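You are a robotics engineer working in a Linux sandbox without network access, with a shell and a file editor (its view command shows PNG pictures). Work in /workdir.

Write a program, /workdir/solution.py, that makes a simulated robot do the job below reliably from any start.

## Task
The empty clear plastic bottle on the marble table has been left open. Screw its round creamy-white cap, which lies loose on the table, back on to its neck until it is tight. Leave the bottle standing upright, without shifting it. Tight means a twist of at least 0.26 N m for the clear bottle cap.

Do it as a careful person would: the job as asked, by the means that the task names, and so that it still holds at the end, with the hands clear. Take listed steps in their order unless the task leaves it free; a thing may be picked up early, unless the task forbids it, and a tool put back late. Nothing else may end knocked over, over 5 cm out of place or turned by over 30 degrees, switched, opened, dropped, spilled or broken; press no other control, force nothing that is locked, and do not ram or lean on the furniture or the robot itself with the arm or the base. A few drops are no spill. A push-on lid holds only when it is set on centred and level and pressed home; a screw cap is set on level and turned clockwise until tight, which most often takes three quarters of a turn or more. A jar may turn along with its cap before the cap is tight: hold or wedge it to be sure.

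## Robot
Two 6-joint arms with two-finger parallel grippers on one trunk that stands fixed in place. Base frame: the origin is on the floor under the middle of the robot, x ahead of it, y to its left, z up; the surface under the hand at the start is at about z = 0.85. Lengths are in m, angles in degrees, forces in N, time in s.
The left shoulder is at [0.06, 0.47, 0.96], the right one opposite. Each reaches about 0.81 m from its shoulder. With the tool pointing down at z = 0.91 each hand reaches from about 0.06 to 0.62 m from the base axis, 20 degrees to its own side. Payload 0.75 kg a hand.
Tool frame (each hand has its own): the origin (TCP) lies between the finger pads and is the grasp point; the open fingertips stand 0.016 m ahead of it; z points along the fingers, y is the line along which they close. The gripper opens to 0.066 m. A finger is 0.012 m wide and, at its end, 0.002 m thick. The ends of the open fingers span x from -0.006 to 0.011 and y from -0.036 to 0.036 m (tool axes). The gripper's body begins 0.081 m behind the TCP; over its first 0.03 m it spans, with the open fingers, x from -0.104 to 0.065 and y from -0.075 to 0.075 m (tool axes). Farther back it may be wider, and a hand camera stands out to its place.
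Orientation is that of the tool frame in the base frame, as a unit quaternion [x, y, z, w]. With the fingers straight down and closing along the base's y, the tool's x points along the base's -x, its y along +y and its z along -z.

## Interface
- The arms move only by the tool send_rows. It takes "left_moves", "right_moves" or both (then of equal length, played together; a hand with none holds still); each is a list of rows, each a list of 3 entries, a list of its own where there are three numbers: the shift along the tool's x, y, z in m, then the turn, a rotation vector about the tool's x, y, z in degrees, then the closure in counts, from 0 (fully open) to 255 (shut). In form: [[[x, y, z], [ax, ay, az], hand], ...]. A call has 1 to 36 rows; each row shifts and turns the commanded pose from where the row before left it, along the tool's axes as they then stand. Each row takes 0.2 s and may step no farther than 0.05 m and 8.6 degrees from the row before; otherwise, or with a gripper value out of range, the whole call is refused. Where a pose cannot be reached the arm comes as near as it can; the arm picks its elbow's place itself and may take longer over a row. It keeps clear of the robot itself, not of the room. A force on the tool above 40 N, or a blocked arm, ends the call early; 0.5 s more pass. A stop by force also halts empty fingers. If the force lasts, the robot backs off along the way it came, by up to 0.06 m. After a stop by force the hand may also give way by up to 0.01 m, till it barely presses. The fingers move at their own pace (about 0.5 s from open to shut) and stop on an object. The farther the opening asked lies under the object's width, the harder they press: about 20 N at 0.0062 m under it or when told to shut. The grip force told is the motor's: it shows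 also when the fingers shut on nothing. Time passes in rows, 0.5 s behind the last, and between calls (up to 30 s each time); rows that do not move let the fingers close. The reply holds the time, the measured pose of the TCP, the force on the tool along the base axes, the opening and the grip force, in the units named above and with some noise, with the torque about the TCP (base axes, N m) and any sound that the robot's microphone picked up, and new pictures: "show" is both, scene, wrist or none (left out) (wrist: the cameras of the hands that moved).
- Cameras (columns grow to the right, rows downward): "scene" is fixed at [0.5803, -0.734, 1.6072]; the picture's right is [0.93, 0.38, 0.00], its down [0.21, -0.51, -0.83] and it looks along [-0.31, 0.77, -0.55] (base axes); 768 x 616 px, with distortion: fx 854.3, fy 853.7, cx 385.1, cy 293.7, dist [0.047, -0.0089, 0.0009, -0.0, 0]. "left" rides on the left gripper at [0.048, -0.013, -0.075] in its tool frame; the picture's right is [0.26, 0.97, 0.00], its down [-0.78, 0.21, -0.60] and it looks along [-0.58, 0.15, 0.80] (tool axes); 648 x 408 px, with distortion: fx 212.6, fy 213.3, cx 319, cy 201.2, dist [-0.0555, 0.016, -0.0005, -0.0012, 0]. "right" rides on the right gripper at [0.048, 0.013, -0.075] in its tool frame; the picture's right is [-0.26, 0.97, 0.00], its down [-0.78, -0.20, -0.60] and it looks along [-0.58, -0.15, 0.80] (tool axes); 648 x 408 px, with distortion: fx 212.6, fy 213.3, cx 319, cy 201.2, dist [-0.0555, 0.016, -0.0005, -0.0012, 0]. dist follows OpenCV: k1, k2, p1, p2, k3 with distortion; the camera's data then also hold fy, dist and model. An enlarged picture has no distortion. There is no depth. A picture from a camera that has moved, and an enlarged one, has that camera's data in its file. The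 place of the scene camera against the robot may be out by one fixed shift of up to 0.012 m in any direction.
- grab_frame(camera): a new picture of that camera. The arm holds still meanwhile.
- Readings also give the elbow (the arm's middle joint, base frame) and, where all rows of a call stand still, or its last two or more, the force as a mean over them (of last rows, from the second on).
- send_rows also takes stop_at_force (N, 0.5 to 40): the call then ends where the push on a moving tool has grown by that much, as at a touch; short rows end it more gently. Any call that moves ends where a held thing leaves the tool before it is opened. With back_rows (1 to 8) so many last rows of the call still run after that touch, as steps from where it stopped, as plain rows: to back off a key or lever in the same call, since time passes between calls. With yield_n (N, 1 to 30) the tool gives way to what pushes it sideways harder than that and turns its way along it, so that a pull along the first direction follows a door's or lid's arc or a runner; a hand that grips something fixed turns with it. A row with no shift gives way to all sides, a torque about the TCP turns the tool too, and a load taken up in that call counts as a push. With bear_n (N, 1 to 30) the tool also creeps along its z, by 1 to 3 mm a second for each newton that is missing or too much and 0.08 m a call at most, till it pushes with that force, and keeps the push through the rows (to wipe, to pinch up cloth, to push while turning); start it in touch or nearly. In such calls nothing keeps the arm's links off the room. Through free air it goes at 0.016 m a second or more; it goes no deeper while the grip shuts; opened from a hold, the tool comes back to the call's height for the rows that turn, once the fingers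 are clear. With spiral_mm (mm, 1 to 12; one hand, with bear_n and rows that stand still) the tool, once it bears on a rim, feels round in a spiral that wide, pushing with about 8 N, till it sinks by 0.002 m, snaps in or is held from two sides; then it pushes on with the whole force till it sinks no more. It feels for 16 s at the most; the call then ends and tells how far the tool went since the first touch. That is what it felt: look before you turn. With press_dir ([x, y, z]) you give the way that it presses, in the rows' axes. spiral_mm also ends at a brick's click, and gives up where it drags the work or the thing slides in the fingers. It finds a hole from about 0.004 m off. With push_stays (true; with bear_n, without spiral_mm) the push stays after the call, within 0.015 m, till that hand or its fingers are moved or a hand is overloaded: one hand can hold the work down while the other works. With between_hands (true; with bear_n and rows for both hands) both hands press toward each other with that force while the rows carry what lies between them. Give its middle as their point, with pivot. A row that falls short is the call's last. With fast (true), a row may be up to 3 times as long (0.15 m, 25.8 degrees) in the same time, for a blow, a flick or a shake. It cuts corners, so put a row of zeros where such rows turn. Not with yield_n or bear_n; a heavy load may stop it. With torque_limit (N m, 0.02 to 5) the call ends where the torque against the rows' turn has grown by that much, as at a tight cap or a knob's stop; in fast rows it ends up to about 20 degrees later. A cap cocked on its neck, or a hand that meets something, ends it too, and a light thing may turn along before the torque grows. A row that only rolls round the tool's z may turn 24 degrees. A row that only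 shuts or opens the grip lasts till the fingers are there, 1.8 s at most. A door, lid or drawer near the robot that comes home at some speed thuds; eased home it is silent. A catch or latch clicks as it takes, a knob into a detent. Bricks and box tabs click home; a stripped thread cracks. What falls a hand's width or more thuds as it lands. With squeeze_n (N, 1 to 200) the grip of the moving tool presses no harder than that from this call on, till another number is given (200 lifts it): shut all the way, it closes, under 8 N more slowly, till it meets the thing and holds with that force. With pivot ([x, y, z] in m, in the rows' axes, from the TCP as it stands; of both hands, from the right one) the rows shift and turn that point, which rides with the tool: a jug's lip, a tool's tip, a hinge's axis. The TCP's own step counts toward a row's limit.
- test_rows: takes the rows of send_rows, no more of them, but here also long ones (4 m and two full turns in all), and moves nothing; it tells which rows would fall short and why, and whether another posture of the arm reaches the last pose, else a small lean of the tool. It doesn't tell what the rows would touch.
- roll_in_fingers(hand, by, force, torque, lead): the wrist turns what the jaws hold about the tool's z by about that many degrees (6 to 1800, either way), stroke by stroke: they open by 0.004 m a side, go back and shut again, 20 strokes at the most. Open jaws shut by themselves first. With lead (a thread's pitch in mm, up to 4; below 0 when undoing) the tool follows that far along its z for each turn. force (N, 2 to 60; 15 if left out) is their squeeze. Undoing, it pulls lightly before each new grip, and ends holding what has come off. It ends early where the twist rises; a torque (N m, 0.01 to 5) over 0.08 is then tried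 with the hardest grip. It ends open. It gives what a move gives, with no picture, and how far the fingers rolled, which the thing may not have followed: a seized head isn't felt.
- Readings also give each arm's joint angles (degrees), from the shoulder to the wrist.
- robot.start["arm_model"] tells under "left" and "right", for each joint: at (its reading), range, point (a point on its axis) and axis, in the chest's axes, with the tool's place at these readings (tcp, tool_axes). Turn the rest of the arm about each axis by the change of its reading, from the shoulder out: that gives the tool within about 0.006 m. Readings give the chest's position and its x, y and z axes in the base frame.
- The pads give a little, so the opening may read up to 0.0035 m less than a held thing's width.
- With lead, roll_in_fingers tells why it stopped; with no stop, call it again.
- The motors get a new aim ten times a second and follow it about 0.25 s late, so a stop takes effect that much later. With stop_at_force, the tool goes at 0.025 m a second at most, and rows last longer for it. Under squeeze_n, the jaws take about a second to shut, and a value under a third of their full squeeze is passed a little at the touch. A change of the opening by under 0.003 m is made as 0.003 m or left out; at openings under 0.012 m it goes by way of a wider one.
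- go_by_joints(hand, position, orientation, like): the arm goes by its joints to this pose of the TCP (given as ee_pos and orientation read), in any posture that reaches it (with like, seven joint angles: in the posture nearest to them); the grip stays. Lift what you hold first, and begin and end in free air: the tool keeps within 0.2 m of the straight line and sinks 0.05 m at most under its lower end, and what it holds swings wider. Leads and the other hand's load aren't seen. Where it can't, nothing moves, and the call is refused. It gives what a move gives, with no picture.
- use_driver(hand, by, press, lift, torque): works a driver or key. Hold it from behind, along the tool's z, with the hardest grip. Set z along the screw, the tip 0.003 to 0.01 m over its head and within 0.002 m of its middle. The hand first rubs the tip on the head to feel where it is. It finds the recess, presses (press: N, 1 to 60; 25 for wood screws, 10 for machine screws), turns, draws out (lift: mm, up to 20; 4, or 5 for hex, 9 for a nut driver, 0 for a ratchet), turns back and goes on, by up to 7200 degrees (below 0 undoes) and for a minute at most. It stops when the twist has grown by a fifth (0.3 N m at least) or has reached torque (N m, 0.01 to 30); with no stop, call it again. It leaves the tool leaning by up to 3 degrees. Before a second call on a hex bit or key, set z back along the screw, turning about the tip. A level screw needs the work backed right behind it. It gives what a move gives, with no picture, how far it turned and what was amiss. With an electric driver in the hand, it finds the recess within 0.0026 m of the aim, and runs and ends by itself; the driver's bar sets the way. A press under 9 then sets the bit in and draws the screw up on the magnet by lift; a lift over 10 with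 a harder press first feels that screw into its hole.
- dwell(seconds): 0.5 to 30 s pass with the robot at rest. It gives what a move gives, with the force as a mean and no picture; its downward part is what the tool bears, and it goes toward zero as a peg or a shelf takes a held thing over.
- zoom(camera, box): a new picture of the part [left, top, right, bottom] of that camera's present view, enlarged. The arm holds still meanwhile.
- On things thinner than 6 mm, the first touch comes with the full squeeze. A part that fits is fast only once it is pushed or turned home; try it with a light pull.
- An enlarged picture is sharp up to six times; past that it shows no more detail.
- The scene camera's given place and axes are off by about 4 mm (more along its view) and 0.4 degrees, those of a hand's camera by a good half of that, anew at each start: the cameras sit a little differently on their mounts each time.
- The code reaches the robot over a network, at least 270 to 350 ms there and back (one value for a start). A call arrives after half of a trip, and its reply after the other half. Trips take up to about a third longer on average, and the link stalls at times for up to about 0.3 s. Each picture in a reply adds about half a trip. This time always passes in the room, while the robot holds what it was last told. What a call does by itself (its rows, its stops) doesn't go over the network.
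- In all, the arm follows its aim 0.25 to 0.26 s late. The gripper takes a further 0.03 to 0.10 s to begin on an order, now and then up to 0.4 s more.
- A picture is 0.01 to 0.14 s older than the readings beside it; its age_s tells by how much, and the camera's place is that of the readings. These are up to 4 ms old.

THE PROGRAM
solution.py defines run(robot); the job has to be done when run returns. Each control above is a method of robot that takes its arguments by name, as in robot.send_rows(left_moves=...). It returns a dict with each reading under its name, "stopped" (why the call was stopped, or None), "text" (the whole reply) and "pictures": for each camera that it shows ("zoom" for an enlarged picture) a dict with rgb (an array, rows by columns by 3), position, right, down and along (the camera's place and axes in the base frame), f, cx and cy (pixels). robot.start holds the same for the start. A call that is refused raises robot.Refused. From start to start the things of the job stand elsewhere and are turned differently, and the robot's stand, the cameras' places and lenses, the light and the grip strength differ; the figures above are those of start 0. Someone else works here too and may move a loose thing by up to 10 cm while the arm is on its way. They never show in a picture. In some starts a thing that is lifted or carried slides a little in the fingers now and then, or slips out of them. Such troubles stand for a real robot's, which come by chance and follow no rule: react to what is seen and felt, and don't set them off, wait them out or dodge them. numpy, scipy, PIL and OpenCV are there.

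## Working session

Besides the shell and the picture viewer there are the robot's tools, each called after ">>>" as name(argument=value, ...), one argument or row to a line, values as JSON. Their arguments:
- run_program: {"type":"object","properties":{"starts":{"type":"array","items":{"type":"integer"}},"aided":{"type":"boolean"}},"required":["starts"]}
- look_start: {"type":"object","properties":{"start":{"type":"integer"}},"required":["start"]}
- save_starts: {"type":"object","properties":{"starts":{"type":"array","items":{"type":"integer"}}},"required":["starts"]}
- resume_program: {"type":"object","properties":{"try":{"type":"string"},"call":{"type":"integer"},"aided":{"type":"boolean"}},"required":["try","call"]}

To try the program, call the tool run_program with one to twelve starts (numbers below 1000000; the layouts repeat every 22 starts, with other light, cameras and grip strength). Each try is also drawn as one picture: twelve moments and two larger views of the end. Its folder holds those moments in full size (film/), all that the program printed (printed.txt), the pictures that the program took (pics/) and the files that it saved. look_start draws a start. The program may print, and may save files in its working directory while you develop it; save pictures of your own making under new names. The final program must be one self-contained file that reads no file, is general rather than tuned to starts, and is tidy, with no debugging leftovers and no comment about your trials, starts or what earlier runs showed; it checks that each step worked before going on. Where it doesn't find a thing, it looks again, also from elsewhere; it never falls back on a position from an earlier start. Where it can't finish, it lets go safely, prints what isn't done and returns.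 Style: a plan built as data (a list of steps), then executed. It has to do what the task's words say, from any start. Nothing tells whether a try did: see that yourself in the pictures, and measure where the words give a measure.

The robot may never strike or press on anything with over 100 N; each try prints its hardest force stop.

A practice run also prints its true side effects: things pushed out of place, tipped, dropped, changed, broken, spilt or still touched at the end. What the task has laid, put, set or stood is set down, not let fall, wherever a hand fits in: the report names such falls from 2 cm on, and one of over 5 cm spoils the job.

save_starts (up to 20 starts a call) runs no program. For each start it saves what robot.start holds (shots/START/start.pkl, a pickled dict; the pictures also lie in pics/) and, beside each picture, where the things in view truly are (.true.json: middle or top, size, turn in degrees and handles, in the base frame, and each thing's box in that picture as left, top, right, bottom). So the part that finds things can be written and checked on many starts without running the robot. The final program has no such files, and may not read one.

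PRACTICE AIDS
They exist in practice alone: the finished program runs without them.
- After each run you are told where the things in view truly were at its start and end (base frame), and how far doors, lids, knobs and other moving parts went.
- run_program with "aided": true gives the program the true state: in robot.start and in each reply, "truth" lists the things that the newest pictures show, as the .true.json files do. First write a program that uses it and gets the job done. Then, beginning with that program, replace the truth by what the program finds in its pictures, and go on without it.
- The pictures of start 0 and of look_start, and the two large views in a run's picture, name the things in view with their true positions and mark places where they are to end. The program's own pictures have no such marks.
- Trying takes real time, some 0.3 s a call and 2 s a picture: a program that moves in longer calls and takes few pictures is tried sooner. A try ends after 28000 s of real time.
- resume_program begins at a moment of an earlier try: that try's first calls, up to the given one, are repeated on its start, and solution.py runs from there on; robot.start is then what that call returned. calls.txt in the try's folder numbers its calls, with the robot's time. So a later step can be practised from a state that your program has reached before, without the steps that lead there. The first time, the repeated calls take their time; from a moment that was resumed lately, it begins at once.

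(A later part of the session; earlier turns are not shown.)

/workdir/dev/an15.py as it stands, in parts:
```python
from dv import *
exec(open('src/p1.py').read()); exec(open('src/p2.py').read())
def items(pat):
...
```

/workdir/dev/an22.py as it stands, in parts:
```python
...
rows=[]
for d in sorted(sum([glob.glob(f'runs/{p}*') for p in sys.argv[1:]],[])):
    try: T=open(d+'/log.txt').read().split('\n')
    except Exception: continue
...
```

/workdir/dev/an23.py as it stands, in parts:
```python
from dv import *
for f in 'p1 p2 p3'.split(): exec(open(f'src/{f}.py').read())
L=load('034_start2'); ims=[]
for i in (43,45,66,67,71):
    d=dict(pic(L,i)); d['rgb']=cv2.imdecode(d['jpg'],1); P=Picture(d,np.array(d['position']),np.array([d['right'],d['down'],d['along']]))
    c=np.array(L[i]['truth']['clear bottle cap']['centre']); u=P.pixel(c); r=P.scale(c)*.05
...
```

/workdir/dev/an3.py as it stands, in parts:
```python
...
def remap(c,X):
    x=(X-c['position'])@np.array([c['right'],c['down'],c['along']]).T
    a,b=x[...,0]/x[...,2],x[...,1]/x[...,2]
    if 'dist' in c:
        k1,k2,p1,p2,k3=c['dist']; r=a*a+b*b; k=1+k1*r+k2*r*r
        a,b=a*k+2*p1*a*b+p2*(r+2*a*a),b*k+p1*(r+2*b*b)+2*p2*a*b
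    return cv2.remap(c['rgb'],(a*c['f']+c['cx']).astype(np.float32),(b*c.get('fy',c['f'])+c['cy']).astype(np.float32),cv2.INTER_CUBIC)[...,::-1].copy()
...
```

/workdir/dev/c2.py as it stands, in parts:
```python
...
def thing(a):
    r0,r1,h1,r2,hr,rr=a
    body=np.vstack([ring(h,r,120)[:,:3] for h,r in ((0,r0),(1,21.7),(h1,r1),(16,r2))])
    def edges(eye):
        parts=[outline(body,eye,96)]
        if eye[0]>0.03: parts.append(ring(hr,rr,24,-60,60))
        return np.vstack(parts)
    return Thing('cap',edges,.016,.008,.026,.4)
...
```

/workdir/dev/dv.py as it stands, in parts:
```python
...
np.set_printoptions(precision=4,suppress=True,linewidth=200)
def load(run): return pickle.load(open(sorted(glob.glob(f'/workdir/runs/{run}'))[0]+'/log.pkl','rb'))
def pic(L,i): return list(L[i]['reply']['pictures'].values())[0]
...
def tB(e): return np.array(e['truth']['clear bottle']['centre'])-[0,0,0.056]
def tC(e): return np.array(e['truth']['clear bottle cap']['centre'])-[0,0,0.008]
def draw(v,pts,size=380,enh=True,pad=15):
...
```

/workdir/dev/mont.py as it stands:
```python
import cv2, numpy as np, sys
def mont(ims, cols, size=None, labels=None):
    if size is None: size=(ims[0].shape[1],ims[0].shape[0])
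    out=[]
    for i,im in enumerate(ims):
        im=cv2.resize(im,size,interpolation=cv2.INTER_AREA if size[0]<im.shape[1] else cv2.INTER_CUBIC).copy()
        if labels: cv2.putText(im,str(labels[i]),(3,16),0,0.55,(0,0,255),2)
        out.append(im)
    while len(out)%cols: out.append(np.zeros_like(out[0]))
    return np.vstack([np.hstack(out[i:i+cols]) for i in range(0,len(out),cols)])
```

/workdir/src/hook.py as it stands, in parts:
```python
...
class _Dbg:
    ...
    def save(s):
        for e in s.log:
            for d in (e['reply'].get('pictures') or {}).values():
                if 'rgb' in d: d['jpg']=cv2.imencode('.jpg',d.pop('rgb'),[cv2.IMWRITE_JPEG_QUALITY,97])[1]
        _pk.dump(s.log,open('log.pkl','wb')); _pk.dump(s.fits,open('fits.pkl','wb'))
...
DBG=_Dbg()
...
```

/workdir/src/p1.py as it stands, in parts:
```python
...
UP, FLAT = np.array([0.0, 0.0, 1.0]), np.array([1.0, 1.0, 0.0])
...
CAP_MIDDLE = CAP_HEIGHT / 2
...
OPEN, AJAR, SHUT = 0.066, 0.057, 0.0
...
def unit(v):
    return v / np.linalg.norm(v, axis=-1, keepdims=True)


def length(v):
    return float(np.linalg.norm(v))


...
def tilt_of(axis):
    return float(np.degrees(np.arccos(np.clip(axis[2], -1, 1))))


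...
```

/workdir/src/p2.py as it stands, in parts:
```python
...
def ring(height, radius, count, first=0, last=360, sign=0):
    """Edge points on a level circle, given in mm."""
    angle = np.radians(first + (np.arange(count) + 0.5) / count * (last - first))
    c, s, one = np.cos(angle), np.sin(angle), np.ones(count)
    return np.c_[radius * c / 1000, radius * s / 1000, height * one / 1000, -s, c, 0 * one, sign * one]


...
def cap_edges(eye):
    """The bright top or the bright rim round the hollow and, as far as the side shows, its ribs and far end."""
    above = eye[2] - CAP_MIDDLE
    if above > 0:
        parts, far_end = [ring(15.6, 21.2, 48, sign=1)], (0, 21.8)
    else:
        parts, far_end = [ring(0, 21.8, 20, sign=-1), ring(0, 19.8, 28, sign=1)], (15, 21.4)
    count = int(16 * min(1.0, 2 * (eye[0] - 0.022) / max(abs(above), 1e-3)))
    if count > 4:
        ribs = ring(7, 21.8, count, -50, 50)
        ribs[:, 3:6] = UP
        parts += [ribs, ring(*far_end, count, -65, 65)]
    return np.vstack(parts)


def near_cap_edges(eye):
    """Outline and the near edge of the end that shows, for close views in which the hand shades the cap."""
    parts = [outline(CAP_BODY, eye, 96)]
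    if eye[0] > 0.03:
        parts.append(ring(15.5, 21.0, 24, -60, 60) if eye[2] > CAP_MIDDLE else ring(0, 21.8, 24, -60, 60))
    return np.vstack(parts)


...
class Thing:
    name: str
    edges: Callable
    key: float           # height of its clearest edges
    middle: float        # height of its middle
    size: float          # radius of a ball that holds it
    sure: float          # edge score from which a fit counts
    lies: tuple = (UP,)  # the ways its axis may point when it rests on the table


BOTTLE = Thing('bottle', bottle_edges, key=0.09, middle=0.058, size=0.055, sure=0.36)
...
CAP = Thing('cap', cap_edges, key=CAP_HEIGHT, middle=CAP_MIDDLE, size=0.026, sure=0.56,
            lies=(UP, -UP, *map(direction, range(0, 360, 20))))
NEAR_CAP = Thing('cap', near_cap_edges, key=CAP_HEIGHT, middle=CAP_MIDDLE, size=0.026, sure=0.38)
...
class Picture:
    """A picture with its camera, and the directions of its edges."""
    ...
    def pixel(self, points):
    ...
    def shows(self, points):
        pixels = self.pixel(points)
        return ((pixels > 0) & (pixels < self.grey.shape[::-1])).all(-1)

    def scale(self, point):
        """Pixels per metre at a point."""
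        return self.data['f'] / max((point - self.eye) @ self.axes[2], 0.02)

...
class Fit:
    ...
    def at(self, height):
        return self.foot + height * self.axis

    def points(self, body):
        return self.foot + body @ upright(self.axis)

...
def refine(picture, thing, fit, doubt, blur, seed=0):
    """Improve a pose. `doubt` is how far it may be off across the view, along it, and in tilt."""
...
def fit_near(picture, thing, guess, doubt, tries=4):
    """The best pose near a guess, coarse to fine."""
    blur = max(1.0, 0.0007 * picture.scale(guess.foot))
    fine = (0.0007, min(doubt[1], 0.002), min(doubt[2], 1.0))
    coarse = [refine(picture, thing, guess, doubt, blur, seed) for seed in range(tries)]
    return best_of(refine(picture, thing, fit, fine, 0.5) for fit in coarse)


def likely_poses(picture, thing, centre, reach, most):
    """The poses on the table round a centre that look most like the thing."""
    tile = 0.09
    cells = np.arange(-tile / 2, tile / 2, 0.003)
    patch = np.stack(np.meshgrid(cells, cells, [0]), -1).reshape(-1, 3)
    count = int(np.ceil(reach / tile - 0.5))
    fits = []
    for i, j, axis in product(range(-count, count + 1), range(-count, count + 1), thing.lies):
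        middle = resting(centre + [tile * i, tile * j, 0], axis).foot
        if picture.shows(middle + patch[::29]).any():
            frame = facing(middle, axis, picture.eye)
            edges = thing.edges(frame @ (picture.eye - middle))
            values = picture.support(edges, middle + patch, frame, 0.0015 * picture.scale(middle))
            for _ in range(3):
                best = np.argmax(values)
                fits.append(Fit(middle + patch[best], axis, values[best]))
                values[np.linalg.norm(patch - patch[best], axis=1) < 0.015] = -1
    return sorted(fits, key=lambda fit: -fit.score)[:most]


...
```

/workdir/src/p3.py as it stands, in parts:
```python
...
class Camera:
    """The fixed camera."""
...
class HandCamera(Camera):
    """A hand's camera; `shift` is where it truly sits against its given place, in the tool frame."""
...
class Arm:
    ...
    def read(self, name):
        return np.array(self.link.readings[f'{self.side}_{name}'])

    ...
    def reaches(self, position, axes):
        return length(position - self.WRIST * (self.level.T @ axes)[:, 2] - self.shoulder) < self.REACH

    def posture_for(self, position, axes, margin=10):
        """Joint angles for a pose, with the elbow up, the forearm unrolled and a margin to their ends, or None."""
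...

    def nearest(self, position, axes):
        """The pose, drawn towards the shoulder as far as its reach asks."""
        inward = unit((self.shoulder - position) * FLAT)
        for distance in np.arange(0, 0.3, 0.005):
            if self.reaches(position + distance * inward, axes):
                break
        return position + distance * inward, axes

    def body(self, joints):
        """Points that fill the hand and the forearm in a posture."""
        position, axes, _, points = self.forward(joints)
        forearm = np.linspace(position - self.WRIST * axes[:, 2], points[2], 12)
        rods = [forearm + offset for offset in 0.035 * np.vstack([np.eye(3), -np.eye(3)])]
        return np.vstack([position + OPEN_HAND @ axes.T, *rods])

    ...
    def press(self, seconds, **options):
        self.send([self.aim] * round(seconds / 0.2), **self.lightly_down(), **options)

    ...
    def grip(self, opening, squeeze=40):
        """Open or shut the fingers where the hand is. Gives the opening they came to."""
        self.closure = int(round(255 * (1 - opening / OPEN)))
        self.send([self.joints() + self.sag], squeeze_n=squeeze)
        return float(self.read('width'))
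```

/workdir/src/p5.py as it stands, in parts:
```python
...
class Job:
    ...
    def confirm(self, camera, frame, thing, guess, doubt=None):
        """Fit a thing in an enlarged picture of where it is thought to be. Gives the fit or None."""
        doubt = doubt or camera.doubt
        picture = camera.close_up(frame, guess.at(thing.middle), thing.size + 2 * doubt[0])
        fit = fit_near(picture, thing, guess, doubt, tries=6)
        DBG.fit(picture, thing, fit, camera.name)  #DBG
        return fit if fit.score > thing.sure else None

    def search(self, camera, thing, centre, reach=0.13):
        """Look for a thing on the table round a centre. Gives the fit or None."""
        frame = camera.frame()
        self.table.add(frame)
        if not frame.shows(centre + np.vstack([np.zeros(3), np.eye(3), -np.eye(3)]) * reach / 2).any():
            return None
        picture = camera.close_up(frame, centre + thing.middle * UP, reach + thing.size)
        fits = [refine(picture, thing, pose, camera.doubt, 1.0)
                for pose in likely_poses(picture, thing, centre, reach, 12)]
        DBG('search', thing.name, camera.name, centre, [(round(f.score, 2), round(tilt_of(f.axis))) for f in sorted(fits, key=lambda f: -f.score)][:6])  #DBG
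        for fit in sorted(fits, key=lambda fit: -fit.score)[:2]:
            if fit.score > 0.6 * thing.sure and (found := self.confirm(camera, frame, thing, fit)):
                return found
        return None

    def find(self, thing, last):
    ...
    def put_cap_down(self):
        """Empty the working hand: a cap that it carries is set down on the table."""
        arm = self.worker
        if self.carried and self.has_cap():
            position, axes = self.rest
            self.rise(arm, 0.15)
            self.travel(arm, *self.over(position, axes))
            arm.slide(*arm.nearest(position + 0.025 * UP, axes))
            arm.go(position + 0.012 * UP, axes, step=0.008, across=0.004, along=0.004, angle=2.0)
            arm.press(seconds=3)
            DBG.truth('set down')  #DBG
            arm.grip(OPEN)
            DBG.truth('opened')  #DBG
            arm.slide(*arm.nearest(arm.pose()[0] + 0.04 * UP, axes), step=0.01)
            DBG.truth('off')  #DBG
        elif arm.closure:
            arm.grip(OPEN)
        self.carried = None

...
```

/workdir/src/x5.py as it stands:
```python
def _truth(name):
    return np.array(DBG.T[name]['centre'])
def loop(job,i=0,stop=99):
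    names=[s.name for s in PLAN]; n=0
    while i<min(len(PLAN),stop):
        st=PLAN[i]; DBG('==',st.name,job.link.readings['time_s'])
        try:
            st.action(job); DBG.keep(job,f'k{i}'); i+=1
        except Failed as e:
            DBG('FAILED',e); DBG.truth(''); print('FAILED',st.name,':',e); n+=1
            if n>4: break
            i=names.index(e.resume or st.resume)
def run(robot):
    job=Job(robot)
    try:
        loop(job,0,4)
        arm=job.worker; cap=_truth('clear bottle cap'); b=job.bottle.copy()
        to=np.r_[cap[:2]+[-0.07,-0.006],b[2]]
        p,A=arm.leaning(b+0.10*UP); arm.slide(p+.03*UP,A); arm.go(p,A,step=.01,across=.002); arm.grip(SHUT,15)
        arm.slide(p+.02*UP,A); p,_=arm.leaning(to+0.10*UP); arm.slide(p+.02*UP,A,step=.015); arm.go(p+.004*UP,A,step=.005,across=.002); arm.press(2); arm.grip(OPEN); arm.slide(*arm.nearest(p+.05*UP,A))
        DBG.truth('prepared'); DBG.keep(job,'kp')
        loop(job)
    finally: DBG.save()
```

View /workdir/view/a.png

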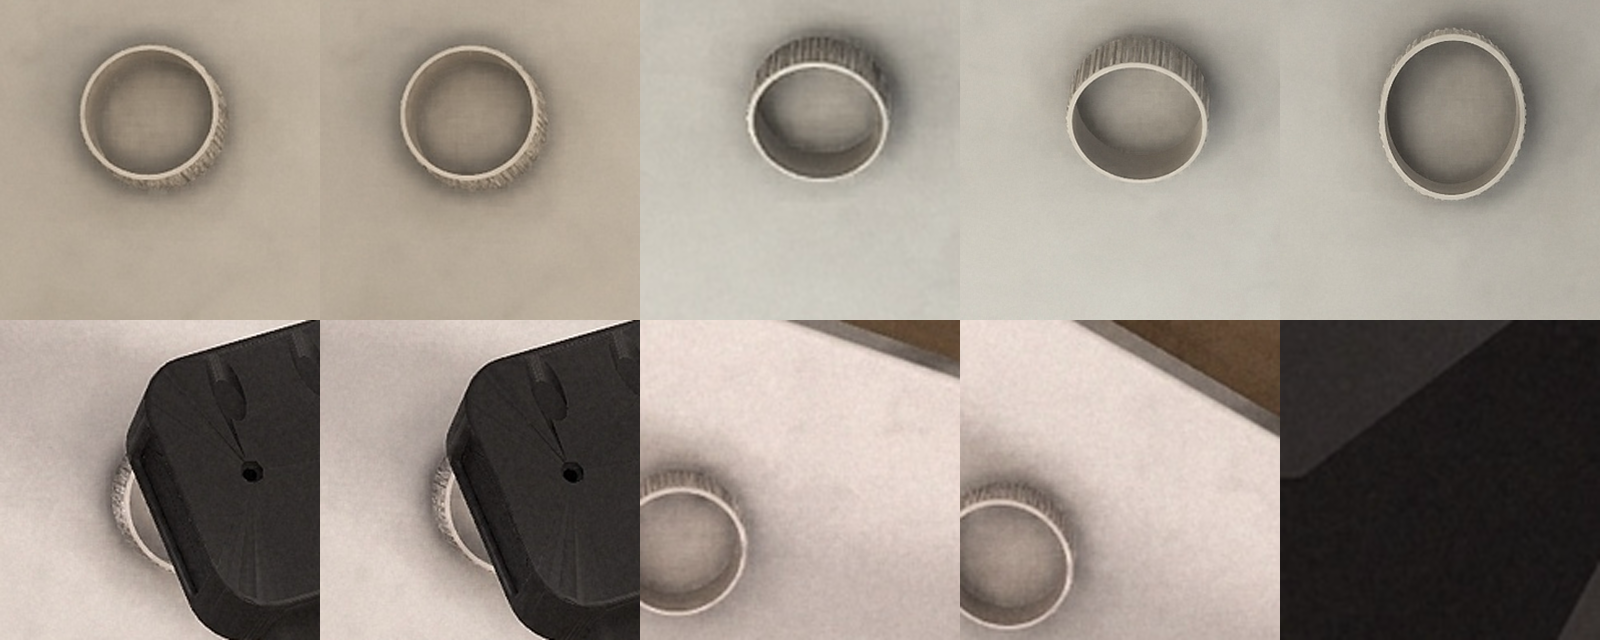

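```bash
cd /workdir; cat > dev/an24.py <<'EOF'
from dv import *
import re
src=''.join(open(f'src/{f}.py').read() for f in 'p1 p2 p3'.split())
if len(sys.argv)>2: src=src.replace("edges = thing.edges(frame @ (picture.eye - middle))\n","edges = thing.edges(frame @ (picture.eye - middle)); edges[:,6]*=%s\n"%sys.argv[2])
exec(src)
for d in sorted(sum([glob.glob(f'runs/{p}') for p in sys.argv[1].split(',')],[])):
    L=pickle.load(open(d+'/log.pkl','rb'))
    for l in open(d+'/log.txt'):
        m=re.match(r'\[(\d+)\] search cap (\w+) \[(.*?)\]',l)
        if not m: continue
        i=int(m[1]); c=np.array(m[3].split(),float); data=dict(pic(L,i)); data['rgb']=cv2.imdecode(data['jpg'],1)
        P=Picture(data,np.array(data['position']),np.array([data['right'],data['down'],data['along']])); t=L[i]['truth']['clear bottle cap']; tc=np.array(t['centre'])
        reach=.045 if m[2]!='scene' and abs(tc-c).max()<.04 and i!=66 else .13
        ps=likely_poses(P,CAP,c,reach,12); doubt=Camera.doubt if m[2]=='scene' else HandCamera.doubt
        fs=sorted([(refine(P,CAP,p,doubt,1.0),p,k) for k,p in enumerate(ps)],key=lambda x:-x[0].score)[:3]
        print(d[5:],i,m[2],'t',t['tilt'],'in' if P.shows(tc) else '--',[f"#{k} {p.score:.2f}>{f.score:.2f}>{fit_near(P,CAP,f,doubt,3).score:.2f} t{tilt_of(f.axis):.0f} d{length((f.at(.008)-tc)[:2])*1000:.0f}" for f,p,k in fs])
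EOF
python dev/an24.py '034_start2,032*' 0 | sed "s/'//g"
```

```text
032_start15 27 scene t 0 in [#0 0.35>0.66>0.73 t0 d21, #10 0.20>0.23>0.27 t90 d152, #2 0.23>0.21>0.25 t90 d37]
032_start15 71 right t 0 in [#0 0.45>0.79>0.80 t3 d4, #1 0.39>0.41>0.49 t174 d3, #4 0.18>0.41>0.48 t84 d3]
032_start18 8 scene t 0 in [#0 0.44>0.73>0.81 t0 d11, #2 0.35>0.28>0.35 t0 d170, #11 0.31>0.23>0.29 t89 d248]
032_start18 52 right t 0 in [#0 0.36>0.67>0.75 t6 d17, #6 0.13>0.42>0.46 t90 d24, #5 0.13>0.38>0.46 t90 d24]
032_start20 8 scene t 0 in [#6 0.43>0.20>0.23 t90 d274, #4 0.43>0.20>0.23 t90 d253, #5 0.43>0.20>0.22 t90 d280]
032_start20 25 scene t 0 in [#0 0.43>0.65>0.71 t0 d8, #1 0.38>0.21>0.27 t179 d9, #11 0.23>0.19>0.22 t90 d14]
032_start20 71 left t 0 in [#0 0.39>0.79>0.81 t2 d6, #11 0.14>0.15>0.12 t92 d18, #2 0.22>0.14>0.21 t89 d64]
032_start8 8 scene t 0 in [#0 0.45>0.73>0.81 t0 d18, #1 0.40>0.36>0.42 t0 d225, #3 0.40>0.32>0.53 t180 d225]
032_start8 28 scene t 0 in [#0 0.43>0.72>0.79 t0 d18, #1 0.38>0.24>0.32 t180 d15, #9 0.28>0.23>0.28 t0 d184]
032_start8 73 right t 0 in [#0 0.43>0.79>0.85 t3 d15, #4 0.20>0.41>0.50 t84 d15, #1 0.40>0.35>0.45 t175 d14]
034_start2 8 scene t 0 in [#7 0.51>0.75>0.82 t0 d12, #0 0.53>0.40>0.47 t0 d216, #5 0.51>0.31>0.65 t180 d216]
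034_start2 13 left t 0 in [#0 0.42>0.81>0.84 t4 d13, #7 0.15>0.16>0.22 t96 d86, #3 0.16>0.14>0.27 t103 d66]
034_start2 43 scene t 180 in [#2 0.55>0.65>0.71 t179 d15, #1 0.57>0.64>0.71 t179 d15, #3 0.54>0.60>0.79 t0 d12]
034_start2 45 scene t 180 in [#1 0.57>0.66>0.74 t179 d15, #0 0.58>0.59>0.79 t0 d12, #7 0.51>0.21>0.26 t89 d123]
034_start2 47 scene t 180 in [#0 0.28>0.24>0.29 t91 d194, #3 0.27>0.22>0.28 t90 d193, #2 0.27>0.18>0.23 t91 d172]
034_start2 51 scene t 180 -- [#0 0.53>0.40>0.47 t0 d297, #4 0.51>0.30>0.65 t180 d298, #6 0.51>0.22>0.28 t89 d276]
034_start2 55 scene t 180 -- [#4 0.40>0.23>0.32 t91 d361, #7 0.39>0.18>0.20 t91 d366, #1 0.44>0.18>0.20 t91 d373]
034_start2 58 scene t 180 -- [#2 0.51>0.28>0.33 t89 d445, #6 0.49>0.25>0.29 t89 d361, #7 0.49>0.24>0.28 t89 d416]
034_start2 61 scene t 180 -- [#8 0.33>0.22>0.36 t91 d450, #2 0.36>0.20>0.29 t90 d446, #11 0.31>0.16>0.20 t90 d391]
034_start2 66 left t 180 in [#1 0.50>0.38>0.51 t175 d19, #4 0.50>0.36>0.51 t2 d24, #2 0.50>0.34>0.40 t85 d148]
034_start2 71 left t 180 in [#1 0.70>0.90>0.94 t179 d12, #5 0.18>0.18>0.22 t91 d31, #8 0.18>0.15>0.18 t87 d28]
```

```bash
cd /workdir; cat > dev/an24.py <<'EOF'
from dv import *
import re
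src=''.join(open(f'src/{f}.py').read() for f in 'p1 p2 p3'.split())
src=src.replace("ring(0, 21.8, 20, sign=-1), ring(0, 19.8, 28, sign=1)","ring(0, 21.8, 20, sign=-%s), ring(0, 19.8, 28, sign=%s)"%(sys.argv[2],sys.argv[2]))
exec(src)
def shade(P,f):
    h=16 if (P.eye-f.at(.008))@f.axis>0 else 0
    g=[np.median(cv2.remap(P.grey,P.pixel(f.points(ring(h,r,40)[:,:3]))[None],None,1)) for r in (20.6,17.5)]
    return g[0]-g[1]
for d in sorted(sum([glob.glob(f'runs/{p}') for p in sys.argv[1].split(',')],[])):
    L=pickle.load(open(d+'/log.pkl','rb'))
    for l in open(d+'/log.txt'):
        m=re.match(r'\[(\d+)\] search cap (\w+) \[(.*?)\]',l)
        if not m: continue
        i=int(m[1]); c=np.array(m[3].split(),float); data=dict(pic(L,i)); data['rgb']=cv2.imdecode(data['jpg'],1)
        P=Picture(data,np.array(data['position']),np.array([data['right'],data['down'],data['along']])); t=L[i]['truth']['clear bottle cap']; tc=np.array(t['centre'])
        reach=.045 if m[2]!='scene' and abs(tc-c).max()<.04 and i!=66 else .13
        ps=likely_poses(P,CAP,c,reach,9999); doubt=Camera.doubt if m[2]=='scene' else HandCamera.doubt; o=[]
        for cl in (1,-1,0):
            q=[p for p in ps if round(p.axis[2])==cl][:4]
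            f,p,k=max([(refine(P,CAP,p,doubt,1.0),p,k) for k,p in enumerate(q)],key=lambda x:x[0].score); g=fit_near(P,CAP,f,doubt,3)
            o.append(f"#{k} {p.score:.2f}>{f.score:.2f}>{g.score:.2f} t{tilt_of(g.axis):.0f} d{length((g.at(.008)-tc)[:2])*1000:.0f} s{shade(P,g):.2f}")
        print(d[5:],i,m[2],'t',t['tilt'],'in' if P.shows(tc) else '--',o)
EOF
python dev/an24.py '034_start2,032*' 0.4 | sed "s/'//g"
```

```text
032_start15 27 scene t 0 in [#0 0.38>0.66>0.73 t1 d16 s-0.01, #0 0.26>0.37>0.42 t179 d28 s-0.07, #0 0.19>0.31>0.35 t89 d185 s-0.02]
032_start15 71 right t 0 in [#0 0.33>0.79>0.81 t3 d4 s-0.02, #0 0.24>0.45>0.48 t172 d4 s0.00, #1 0.15>0.38>0.48 t82 d7 s-0.01]
032_start18 8 scene t 0 in [#0 0.32>0.73>0.81 t2 d12 s-0.00, #3 0.12>0.36>0.48 t179 d168 s0.03, #3 0.19>0.23>0.29 t88 d247 s-0.00]
032_start18 52 right t 0 in [#0 0.32>0.67>0.75 t8 d17 s-0.01, #0 0.23>0.40>0.46 t173 d17 s-0.01, #1 0.13>0.42>0.46 t87 d29 s-0.02]
032_start20 8 scene t 0 in [#0 0.37>0.63>0.70 t1 d11 s-0.02, #0 0.25>0.35>0.41 t178 d10 s-0.01, #1 0.26>0.20>0.23 t89 d273 s0.00]
032_start20 25 scene t 0 in [#0 0.40>0.65>0.71 t1 d10 s-0.03, #0 0.27>0.39>0.43 t179 d10 s-0.02, #2 0.20>0.33>0.40 t91 d133 s-0.04]
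032_start20 71 left t 0 in [#0 0.29>0.79>0.81 t3 d6 s-0.01, #0 0.20>0.40>0.45 t172 d6 s-0.00, #3 0.11>0.20>0.24 t83 d45 s-0.01]
032_start8 8 scene t 0 in [#0 0.41>0.73>0.81 t2 d21 s0.00, #0 0.28>0.41>0.52 t179 d227 s0.06, #1 0.18>0.27>0.29 t89 d15 s-0.00]
032_start8 28 scene t 0 in [#0 0.41>0.72>0.79 t2 d20 s0.01, #0 0.25>0.38>0.45 t178 d17 s-0.00, #0 0.24>0.29>0.33 t89 d67 s0.01]
032_start8 73 right t 0 in [#0 0.36>0.79>0.85 t3 d15 s0.00, #0 0.26>0.49>0.54 t172 d16 s-0.00, #1 0.17>0.41>0.50 t76 d17 s-0.02]
034_start2 8 scene t 0 in [#0 0.38>0.75>0.82 t1 d10 s-0.02, #2 0.21>0.48>0.67 t179 d217 s0.07, #0 0.33>0.35>0.39 t88 d241 s0.00]
034_start2 13 left t 0 in [#0 0.37>0.81>0.84 t6 d14 s-0.00, #0 0.21>0.37>0.43 t169 d14 s0.00, #0 0.19>0.43>0.47 t99 d75 s0.24]
034_start2 43 scene t 180 in [#0 0.26>0.32>0.34 t1 d112 s-0.01, #1 0.33>0.66>0.74 t178 d13 s0.53, #2 0.32>0.35>0.37 t89 d148 s-0.01]
034_start2 45 scene t 180 in [#0 0.21>0.30>0.33 t1 d113 s-0.00, #0 0.40>0.67>0.73 t178 d14 s0.54, #0 0.31>0.35>0.37 t88 d157 s-0.02]
034_start2 47 scene t 180 in [#1 0.27>0.35>0.37 t1 d250 s-0.05, #0 0.19>0.36>0.73 t179 d15 s0.53, #1 0.19>0.29>0.34 t89 d241 s-0.03]
034_start2 51 scene t 180 -- [#1 0.29>0.38>0.41 t0 d336 s-0.02, #0 0.33>0.46>0.66 t179 d298 s0.06, #0 0.32>0.35>0.40 t88 d249 s0.01]
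034_start2 55 scene t 180 -- [#2 0.20>0.28>0.34 t1 d247 s-0.00, #0 0.14>0.20>0.26 t179 d221 s0.02, #2 0.25>0.30>0.32 t91 d359 s0.02]
034_start2 58 scene t 180 -- [#0 0.27>0.35>0.38 t1 d335 s-0.01, #0 0.11>0.16>0.20 t178 d561 s0.02, #3 0.30>0.34>0.36 t88 d408 s-0.00]
034_start2 61 scene t 180 -- [#3 0.19>0.28>0.30 t1 d578 s-0.03, #0 0.19>0.24>0.27 t179 d598 s0.10, #1 0.29>0.34>0.38 t88 d582 s-0.10]
034_start2 66 left t 180 in [#0 0.21>0.27>0.30 t3 d136 s-0.01, #0 0.37>0.50>0.55 t172 d19 s0.54, #0 0.30>0.37>0.39 t88 d146 s0.00]
034_start2 71 left t 180 in [#0 0.13>0.24>0.25 t8 d50 s-0.00, #0 0.45>0.89>0.93 t178 d12 s0.55, #1 0.13>0.31>0.53 t68 d12 s-0.01]
```

```bash
cd /workdir; python - <<'EOF'
s=open('src/p2.py').read()
s=s.replace("ring(0, 21.8, 20, sign=-1), ring(0, 19.8, 28, sign=1)","ring(0, 21.8, 20, sign=-0.4), ring(0, 19.8, 28, sign=0.4)")
s=s.replace('''    return sorted(fits, key=lambda fit: -fit.score)[:most]
''','''    fits.sort(key=lambda fit: -fit.score)
    return [fit for lie in (1, -1, 0) for fit in [f for f in fits if round(f.axis[2]) == lie][:most]]
''')
s=s.replace('"""The poses on the table round a centre that look most like the thing."""','"""The poses on the table round a centre that look most like the thing: so many upright, upended and on its side."""')
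s=s.replace('''def near_cap_edges(eye):''','''def cap_shading_fits(picture, fit):
    """Whether the end that the camera faces is dark within its rim just when it should be the hollow one."""
    faced = unit(picture.eye - fit.at(CAP_MIDDLE)) @ fit.axis
    rim, within = (picture.brightness(fit.points(ring(16 * (faced > 0), r, 40)[:, :3])) for r in (20.6, 17.5))
    return abs(faced) < 0.25 or (rim - within > 0.2) == (faced < 0)


def near_cap_edges(eye):''')
s=s.replace('''    lies: tuple = (UP,)  # the ways its axis may point when it rests on the table
''','''    lies: tuple = (UP,)  # the ways its axis may point when it rests on the table
    shading_fits: Callable = lambda picture, fit: True
''')
s=s.replace("lies=(UP, -UP, *map(direction, range(0, 360, 20))))","lies=(UP, -UP, *map(direction, range(0, 360, 20))), shading_fits=cap_shading_fits)")
s=s.replace('''    def scale(self, point):''','''    def brightness(self, points):
        return float(np.median(cv2.remap(self.grey, self.pixel(points)[None], None, cv2.INTER_LINEAR)))

    def scale(self, point):''')
open('src/p2.py','w').write(s)
s=open('src/p5.py').read()
s=s.replace("        return fit if fit.score > thing.sure else None","        return fit if fit.score > thing.sure and thing.shading_fits(picture, fit) else None")
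s=s.replace("likely_poses(picture, thing, centre, reach, 12)]","likely_poses(picture, thing, centre, reach, most=10)]")
s=s.replace('''        for fit in sorted(fits, key=lambda fit: -fit.score)[:2]:
            if fit.score > 0.6 * thing.sure and (found := self.confirm(camera, frame, thing, fit)):
                return found
        return None
''','''        tried = []
        for fit in sorted(fits, key=lambda fit: -fit.score):
            if fit.score < 0.6 * thing.sure or len(tried) == 4:
                break
            if all(length(fit.foot - other.foot) > 0.004 or fit.axis @ other.axis < 0.9 for other in tried):
                tried.append(fit)
                if found := self.confirm(camera, frame, thing, fit):
                    return found
        return None
''')
s=s.replace('''            arm.press(seconds=3)
''','''            arm.grip(SHUT, squeeze=4)  # so that it can swivel and lie flat
            arm.press(seconds=3)
''')
open('src/p5.py','w').write(s)
s=open('src/p3.py').read()
old=s[s.index("    def nearest(self"):s.index("    def body(self")]
new='''    def nearest(self, position, axes):
        """The pose, drawn towards the shoulder as far as the reach asks, or the wrist of a hand that points back."""
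        inward = unit((self.shoulder - position) * FLAT)
        for distance in np.arange(0, 0.3, 0.005):
            drawn = position + distance * inward
            if self.reaches(drawn, axes) and (axes[:, 2] @ inward < 0.1 or self.posture_for(drawn, axes, 4) is not None):
                break
        return drawn, axes

'''
s=s.replace(old,new); open('src/p3.py','w').write(s)
s=open('src/x5.py').read()
s=s[:s.index('def run')]
open('src/x7.py','w').write(s+'''def run(robot):
    job=Job(robot)
    try: loop(job,0,3)
    finally: DBG.save()
''')
EOF
dev/mk x7; sed -n 66,72p runs/034_start2/calls.txt | cut -c1-150
```

```text
1547 solution.py
66 80.0 s zoom
67 81.0 s zoom
68 82.6 s send_rows
69 84.8 s send_rows
70 85.2 s grab_frame
71 85.7 s zoom
```

>>> resume_program(
  try="034_start2",
  call=36,
  aided=true,
)

```text
start 2: the program ran to its end; ended at 409 s after 280 calls; force stops 5, the hardest at 44 N; side effects: none; picture: runs/035_start2/film.png
truly, at the start (base frame, m): clear bottle middle [0.288, -0.084, 0.906], turned -102.0 degrees; clear bottle cap middle [0.47, 0.06, 0.858], turned -90.0 degrees; short stirring stick middle [0.55, -0.319, 0.896], turned -3.0 degrees; mint-stained paper cup middle [0.544, -0.316, 0.892], turned -90.0 degrees; steel plate middle [0.583, -0.153, 0.864], turned -90.0 degrees; steel plate middle [0.583, -0.152, 0.86], turned -90.0 degrees; scale tare button middle [0.544, 0.115, 0.869], slid to -0.0 (shut 0.0, open 0.002); purple-stained paper cup middle [0.643, -0.283, 0.892], turned -90.0 degrees; orange-stained paper cup middle [0.637, -0.356, 0.892], turned -90.0 degrees; marbled stirring stick middle [0.691, -0.324, 0.906], turned 157.0 degrees; cream-stained stirring stick middle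 [0.659, -0.415, 0.903], turned 179.0 degrees; white-tipped stirring stick middle [0.704, -0.316, 0.896], turned 142.0 degrees; pink-smeared stirring stick middle [0.726, -0.251, 0.913], turned 161.0 degrees; pink-stained paper cup middle [0.703, -0.324, 0.892], turned -90.0 degrees; scale middle [0.63, 0.17, 0.859], turned -90.0 degrees; cream-stained paper cup middle [0.671, -0.42, 0.892], turned -90.0 degrees
truly, at the end (base frame, m): clear bottle middle [0.288, -0.084, 0.906], turned -102.0 degrees; clear bottle cap middle [0.323, -0.191, 0.858], turned 73.0 degrees; mint-stained paper cup middle [0.544, -0.316, 0.892], turned -90.0 degrees; short stirring stick middle [0.55, -0.319, 0.896], turned -3.0 degrees; steel plate middle [0.583, -0.153, 0.864], turned -90.0 degrees; steel plate middle [0.583, -0.152, 0.86], turned -90.0 degrees; purple-stained paper cup middle [0.643, -0.283, 0.892], turned -90.0 degrees; orange-stained paper cup middle [0.637, -0.356, 0.892], turned -90.0 degrees; scale tare button middle [0.544, 0.115, 0.869], slid to -0.0 (shut 0.0, open 0.002); marbled stirring stick middle [0.691, -0.324, 0.906], turned 157.0 degrees; white-tipped stirring stick middle [0.704, -0.316, 0.896], turned 142.0 degrees; pink-stained paper cup middle [0.703, -0.324, 0.892], turned -90.0 degrees; cream-stained stirring stick middle [0.659, -0.415, 0.903], turned 179.0 degrees; clean paper cup middle [0.55, 0.35, 0.892], turned -80.0 degrees; cream-stained paper cup middle [0.671, -0.42, 0.892], turned -90.0 degrees; two-tone paper cup middle [0.743, -0.263, 0.892], turned -90.0 degrees
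truly, parts that move: scale tare button slides from 0 (shut) to 2 (open) mm: -0 at the start, -0 to -0 on the way, -0 at the end
FAILED choose the hands : the left hand was stopped on its way
FAILED choose the hands : the right hand was stopped on its way
FAILED choose the hands : the right hand was stopped on its way
FAILED choose the hands : the right hand was stopped on its way
FAILED choose the hands : the right hand was stopped on its way
```

```bash
cd /workdir; dev/lg 035_start2 | grep -v "settle\|travel\|KEEP\|bottle scene\|== [cf]l*[ei]" | sed 's/tle\[[^c]*//' | cut -c1-250
```

```text
runs/035_start2
[8] search cap scene [0.36 0. 0.85] [(0.48, 180), (0.47, 180), (0.38, 0), (0.38, 0), (0.38, 0), (0.36, 90)]
[9] fit cap scene 0.61 [ 0.3071 -0.0837 0.8915] [ 0.4 -1.3] [ -53.9 -292.9 25.5]
[10] fit cap scene 0.32 [ 0.2481 -0.1065 0.8498] [-0.3 -0.2] [-113. -315.6 -0.2]
[11] fit cap scene 0.34 [ 0.2476 -0.051 0.8471] [0.2 0.4] [-113.3 -260. -2.9]
[12] fit cap scene 0.35 [ 0.2312 -0.0003 0.8701] [57.2 -0.6] [-121.8 -209.3 12.4]
[14] search cap scene [0.56 0. 0.85] [(0.32, 90), (0.32, 90), (0.32, 90), (0.31, 0), (0.3, 91), (0.3, 91)]
[16] search cap scene [0.3 0.24 0.85] [(0.68, 179), (0.37, 180), (0.36, 90), (0.35, 89), (0.34, 89), (0.34, 89)]
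[17] fit cap scene 0.8 [0.3754 0.2143 0.8607] [-0.8 -0.7] [14.3 5.2 -5.3]
[18] == choose the hands 58.6
[18] hands inf None [0.3741 0.2128 0.85 ] [-0. -0. -1.]
[18] move 366.39187910147 left Grasp(cost=np.float64(33.0), heading=np.float64(-39.31591870438399), lean=-33, roll=0.0) Grasp(cost=np.float64(53.5), heading=np.float64(-100.8380561252268), lean=48, roll=0.0) [0.3 0.04 0.85] [-0.1857 -0.9701 -0.1564]
[21] search bottle left [ 0.3001 -0.0797 0.85 ] [(0.22, 1), (0.2, 1), (0.08, 1)]
[22] fit bottle left 0.29 [ 0.2838 -0.069 0.8462] [ 1.7 -1.6] [-2.6 13.5 -3.9]
[25] fit bottle view 0.63 [ 0.2898 -0.0742 0.8467] [ 0.1 -0.1] [ 1.9 9.7 -3.3]
[28] search cap left [0.3741 0.2128 0.85 ] [(0.9, 180), (0.48, 177), (0.4, 176), (0.28, 81), (0.26, 85), (0.26, 84)]
[29] fit cap left 0.88 [0.3576 0.2105 0.8657] [0.7 0.4] [-3.3 1.6 -0.3]
[33] fit cap left 0.95 [0.3596 0.2153 0.8599] [0.4 0.1] [-1.3 6.3 -6.1]
[36] fit cap left 0.89 [0.3601 0.2147 0.8629] [ 0.3 -1.4] [-0.9 5.5 -3.1]
[43] # send_rows stopped in row 2 (left hand): the force on the tool passed its limit at 44 N (the readings are from after the stop); the commanded pose is now the measured one []
[43] FAILED the left hand was stopped on its way
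[43] T cap[0.361, 0.209, 0.858] y-134.0 t180
[53] search cap scene [0.3601 0.2145 0.85 ] [(0.66, 179), (0.38, 180), (0.35, 89), (0.35, 90), (0.34, 180), (0.34, 90)]
[54] fit cap scene 0.8 [0.3754 0.2142 0.8609] [-0.8 -0.7] [14.2 5.1 -5.1]
[55] == choose the hands 111.0
[55] hands inf None [0.3601 0.2145 0.8469] [-0. -0. -1.]
[55] move 366.5460438127368 left Grasp(cost=np.float64(33.0), heading=np.float64(-40.422251872702006), lean=-33, roll=0.0) Grasp(cost=np.float64(48.0), heading=np.float64(-54.123651117670114), lean=48, roll=0.0) [0.4 0. 0.85] [ 0.5788 -0.8003 -0.1564
[58] search bottle left [ 0.2902 -0.0746 0.8467] [(0.45, 0), (0.45, 0), (0.4, 1)]
[59] fit bottle left 0.57 [ 0.2904 -0.0753 0.846 ] [-0.1 0.2] [ 2.3 8.8 -4. ]
[62] fit bottle view 0.61 [ 0.29 -0.0739 0.8467] [ 0.1 -0.2] [ 2.1 9.9 -3.3]
[65] search cap left [0.3601 0.2145 0.8469] [(0.89, 178), (0.4, 178), (0.38, 178), (0.32, 82), (0.31, 86), (0.28, 87)]
[66] fit cap left 0.86 [0.3579 0.2113 0.8635] [ 0.5 -2.2] [-3. 2. -2.4]
[70] fit cap left 0.95 [0.3593 0.215 0.8597] [0.4 0.3] [-1.6 6. -6.3]
[73] fit cap left 0.89 [0.3602 0.2149 0.8625] [ 0.7 -0.8] [-0.7 5.8 -3.5]
[83] T before pick cap[0.361, 0.209, 0.858] y-134.0 t180
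[84] T picked 0.0418 22.8 cap[0.36, 0.207, 0.859] y-135.0 t180
[85] T lifted cap[0.361, 0.21, 0.874] y-135.0 t178
[87] fit cap left 0.72 [0.3604 0.2157 0.8812] [-0.2 1.4] [-0.6 5.9 -1.8]
[87] carried [-0.005 0.0001 0.0123] [-36.5527 -0.4685]
[94] T set down cap[0.394, -0.015, 0.873] y-147.0 t97
[95] T opened cap[0.399, -0.041, 0.858] y165.0 t180
[96] T off cap[0.399, -0.041, 0.858] y165.0 t180
[105] search cap scene [ 0.3979 -0.0035 0.85 ] [(0.71, 180), (0.48, 179), (0.38, 180), (0.38, 0), (0.34, 179), (0.31, 0)]
[106] fit cap scene 0.81 [ 0.4128 -0.0375 0.8613] [-1.3 -0.3] [13.6 3.4 -4.7]
[107] hands inf None [ 0.4115 -0.0375 0.85 ] [-0. -0. -1.]
[107] move 374.0459352856061 right Grasp(cost=np.float64(53.0), heading=np.float64(90.89683365452831), lean=48, roll=0.0) Grasp(cost=np.float64(33.0), heading=np.float64(44.01910351561574), lean=-33, roll=0.0) [ 0.36 -0.18 0.85] [-0.7103 -0.6863 -0.1
[110] search bottle right [ 0.2902 -0.0745 0.8467] [(0.62, 3), (0.33, 5), (0.32, 4)]
[111] fit bottle right 0.72 [ 0.2958 -0.1017 0.8519] [-0.4 3. ] [ 7.4 -14.8 1.9]
[114] fit bottle view 0.67 [ 0.2923 -0.0912 0.8508] [0.3 0.1] [ 4.6 -7.1 0.8]
[117] search cap right [ 0.4115 -0.0375 0.85 ] [(0.88, 178), (0.78, 178), (0.77, 178), (0.34, 87), (0.32, 87), (0.31, 86)]
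[118] fit cap right 0.79 [ 0.4033 -0.0478 0.8649] [-1. -0.7] [ 4.1 -6.9 -1.1]
[122] fit cap right 0.68 [ 0.3941 -0.0429 0.864 ] [ 2.4 -0.4] [-4.5 -2. -2. ]
[125] fit cap right 0.69 [ 0.3948 -0.04 0.8638] [2.9 0.8] [-3.8 1.1 -2.2]
[127] T before pick cap[0.399, -0.041, 0.858] y165.0 t180
[128] T picked 0.0421 23.0 cap[0.404, -0.042, 0.859] y163.0 t179
[129] T lifted cap[0.398, -0.042, 0.868] y163.0 t177
[131] fit cap right 0.68 [ 0.3946 -0.0424 0.8733] [-0.8 -0.7] [-3.5 -0.5 -2.7]
[131] carried [ 0.0055 -0.0009 0.006 ] [47.4684 -0.3026]
[139] T set down cap[0.349, -0.186, 0.872] y127.0 t103
[140] T opened cap[0.323, -0.191, 0.859] y73.0 t179
[141] T off cap[0.323, -0.191, 0.858] y73.0 t180
[150] search cap scene [ 0.3517 -0.1904 0.85 ] [(0.7, 179), (0.47, 179), (0.47, 180), (0.37, 89), (0.36, 90), (0.36, 90)]
[151] fit cap scene 0.79 [ 0.3364 -0.1887 0.858 ] [-1.9 -0.7] [13.1 2.2 -8. ]
[152] hands inf None [ 0.3517 -0.1904 0.8489] [-0. -0. -1.]
[152] move 362.21251448644995 right Grasp(cost=np.float64(36.5), heading=np.float64(23.773076648171056), lean=-33, roll=0.0) Grasp(cost=np.float64(48.0), heading=np.float64(35.69488369618781), lean=48, roll=0.0) [ 0.38 -0.24 0.85] [ 0.8021 0.5763 -0.
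[155] search bottle right [ 0.2933 -0.091 0.8508] [(0.61, 0), (0.53, 1), (0.28, 2)]
[156] fit bottle right 0.68 [ 0.2926 -0.0921 0.851 ] [-0.1 0.1] [ 4.5 -8. 1. ]
[159] fit bottle view 0.65 [ 0.2928 -0.091 0.8511] [ 0.1 -0.2] [ 4.9 -7.2 1.1]
[162] search cap right [ 0.3517 -0.1904 0.8489] [(0.89, 178), (0.89, 178), (0.37, 177), (0.3, 81), (0.24, 85), (0.23, 87)]
[163] fit cap right 0.89 [ 0.3255 -0.1996 0.867 ] [-1.2 -2.6] [ 2.3 -8.9 1. ]
[167] fit cap right 0.82 [ 0.3242 -0.1966 0.863 ] [3.2 2. ] [ 1.7 -5.4 -3. ]
[170] fit cap right 0.88 [ 0.3264 -0.1983 0.8599] [-1.4 -1.9] [ 3.2 -7.6 -6.1]
[174] # send_rows stopped in row 2 (right hand): the force on the tool passed its limit at 41 N (the readings are from after the stop); the commanded pose is now the measured one []
[174] FAILED the right hand was stopped on its way
[174] T cap[0.323, -0.191, 0.858] y73.0 t180
[184] search cap scene [ 0.3262 -0.1986 0.85 ] [(0.68, 180), (0.47, 180), (0.36, 0), (0.36, 89), (0.36, 90), (0.35, 90)]
[185] fit cap scene 0.78 [ 0.3358 -0.1881 0.8606] [-0.4 1.8] [12.7 3.1 -5.4]
[186] == choose the hands 291.1
[186] hands inf None [ 0.3262 -0.1986 0.8439] [-0. -0. -1.]
[186] move 364.28063885230296 right Grasp(cost=np.float64(39.25), heading=np.float64(-4.456624141578018), lean=-33, roll=0.0) Grasp(cost=np.float64(48.0), heading=np.float64(41.97665903780981), lean=48, roll=0.0) [ 0.36 -0.2 0.85] [ 0.7343 0.6606 -0.
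[189] search bottle right [ 0.2931 -0.0915 0.8511] [(0.61, 0), (0.42, 2), (0.37, 7)]
[190] fit bottle right 0.69 [ 0.2923 -0.0924 0.8516] [0. 0.1] [ 4.3 -8.4 1.6]
[193] fit bottle view 0.63 [ 0.2932 -0.0913 0.8508] [-0. -0.] [ 5.2 -7.4 0.8]
[196] search cap right [ 0.3262 -0.1986 0.8439] [(0.89, 179), (0.88, 180), (0.38, 176), (0.37, 83), (0.32, 84), (0.31, 88)]
[197] fit cap right 0.86 [ 0.3256 -0.1973 0.8652] [-0.9 1.3] [ 2.4 -6.1 -0.8]
[201] fit cap right 0.8 [ 0.322 -0.1961 0.8602] [-0.3 -2.5] [-1. -5.4 -5.8]
[204] fit cap right 0.88 [ 0.3236 -0.198 0.8592] [-0.9 0.4] [ 0.5 -6.9 -6.8]
[208] # send_rows stopped in row 2 (right hand): the force on the tool passed its limit at 40 N (the readings are from after the stop); the commanded pose is now the measured one []
[208] FAILED the right hand was stopped on its way
[208] T cap[0.323, -0.191, 0.858] y73.0 t180
[218] search cap scene [ 0.3235 -0.1979 0.85 ] [(0.69, 179), (0.45, 179), (0.39, 1), (0.36, 90), (0.35, 180), (0.35, 90)]
[219] fit cap scene 0.79 [ 0.3364 -0.1887 0.8576] [-2.1 -0.7] [13.1 2.2 -8.4]
[220] == choose the hands 331.8
[220] hands inf None [ 0.3235 -0.1979 0.8432] [-0. -0. -1.]
[220] move 364.3666049171962 right Grasp(cost=np.float64(39.25), heading=np.float64(-4.090201835558993), lean=-33, roll=0.0) Grasp(cost=np.float64(48.0), heading=np.float64(41.97665903780981), lean=48, roll=0.0) [ 0.36 -0.2 0.85] [ 0.7343 0.6606 -0.1
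[223] search bottle right [ 0.2932 -0.0914 0.8508] [(0.62, 0), (0.5, 2), (0.34, 6)]
[224] fit bottle right 0.7 [ 0.2922 -0.0925 0.8512] [-0. 0.] [ 4.1 -8.5 1.2]
[227] fit bottle view 0.64 [ 0.2926 -0.0913 0.8511] [-0. 0.] [ 4.6 -7.3 1.1]
[230] search cap right [ 0.3235 -0.1979 0.8432] [(0.89, 179), (0.89, 179), (0.82, 177), (0.37, 85), (0.35, 83), (0.33, 87)]
[231] fit cap right 0.87 [ 0.3261 -0.197 0.8648] [-0.2 -0.2] [ 3.1 -6. -1.2]
[235] fit cap right 0.93 [ 0.3205 -0.1971 0.8566] [-4. 0.3] [-3. -6.1 -9.4]
[238] fit cap right 0.87 [ 0.3235 -0.1982 0.8601] [0.6 1.9] [ 0.6 -6.9 -5.9]
[245] # send_rows stopped in row 2 (right hand): the force on the tool passed its limit at 42 N (the readings are from after the stop); the commanded pose is now the measured one []
[245] FAILED the right hand was stopped on its way
[245] T cap[0.323, -0.191, 0.858] y73.0 t180
[255] search cap scene [ 0.3236 -0.1979 0.85 ] [(0.69, 179), (0.46, 180), (0.39, 0), (0.36, 90), (0.36, 90), (0.35, 90)]
[256] fit cap scene 0.78 [ 0.3365 -0.1888 0.8574] [-1.9 -0.8] [13.2 2.1 -8.6]
[257] == choose the hands 375.4
[257] hands inf None [ 0.3236 -0.1979 0.8441] [-0. -0. -1.]
[257] move 364.3585846302015 right Grasp(cost=np.float64(39.25), heading=np.float64(-4.099177840516603), lean=-33, roll=0.0) Grasp(cost=np.float64(48.0), heading=np.float64(41.97665903780981), lean=48, roll=0.0) [ 0.36 -0.2 0.85] [ 0.7343 0.6606 -0.1
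[260] search bottle right [ 0.2926 -0.0912 0.8511] [(0.6, 0), (0.58, 0), (0.34, 7)]
[261] fit bottle right 0.69 [ 0.292 -0.0925 0.8513] [0. 0.] [ 4. -8.5 1.3]
[264] fit bottle view 0.64 [ 0.2926 -0.0913 0.8509] [ 0. -0.] [ 4.6 -7.3 0.9]
[267] search cap right [ 0.3236 -0.1979 0.8441] [(0.89, 179), (0.89, 180), (0.83, 178), (0.36, 84), (0.35, 84), (0.33, 87)]
[268] fit cap right 0.87 [ 0.3262 -0.1969 0.8641] [0.1 0.7] [ 3.2 -5.8 -1.9]
[272] fit cap right 0.92 [ 0.3207 -0.1973 0.8569] [-2.8 -0.2] [-2.6 -6.3 -9.1]
[275] fit cap right 0.87 [ 0.3237 -0.1982 0.8596] [-1.1 0.7] [ 0.5 -7.2 -6.4]
[280] # send_rows stopped in row 2 (right hand): the force on the tool passed its limit at 44 N (the readings are from after the stop); the commanded pose is now the measured one []
[280] FAILED the right hand was stopped on its way
[280] T cap[0.323, -0.191, 0.858] y73.0 t180
```

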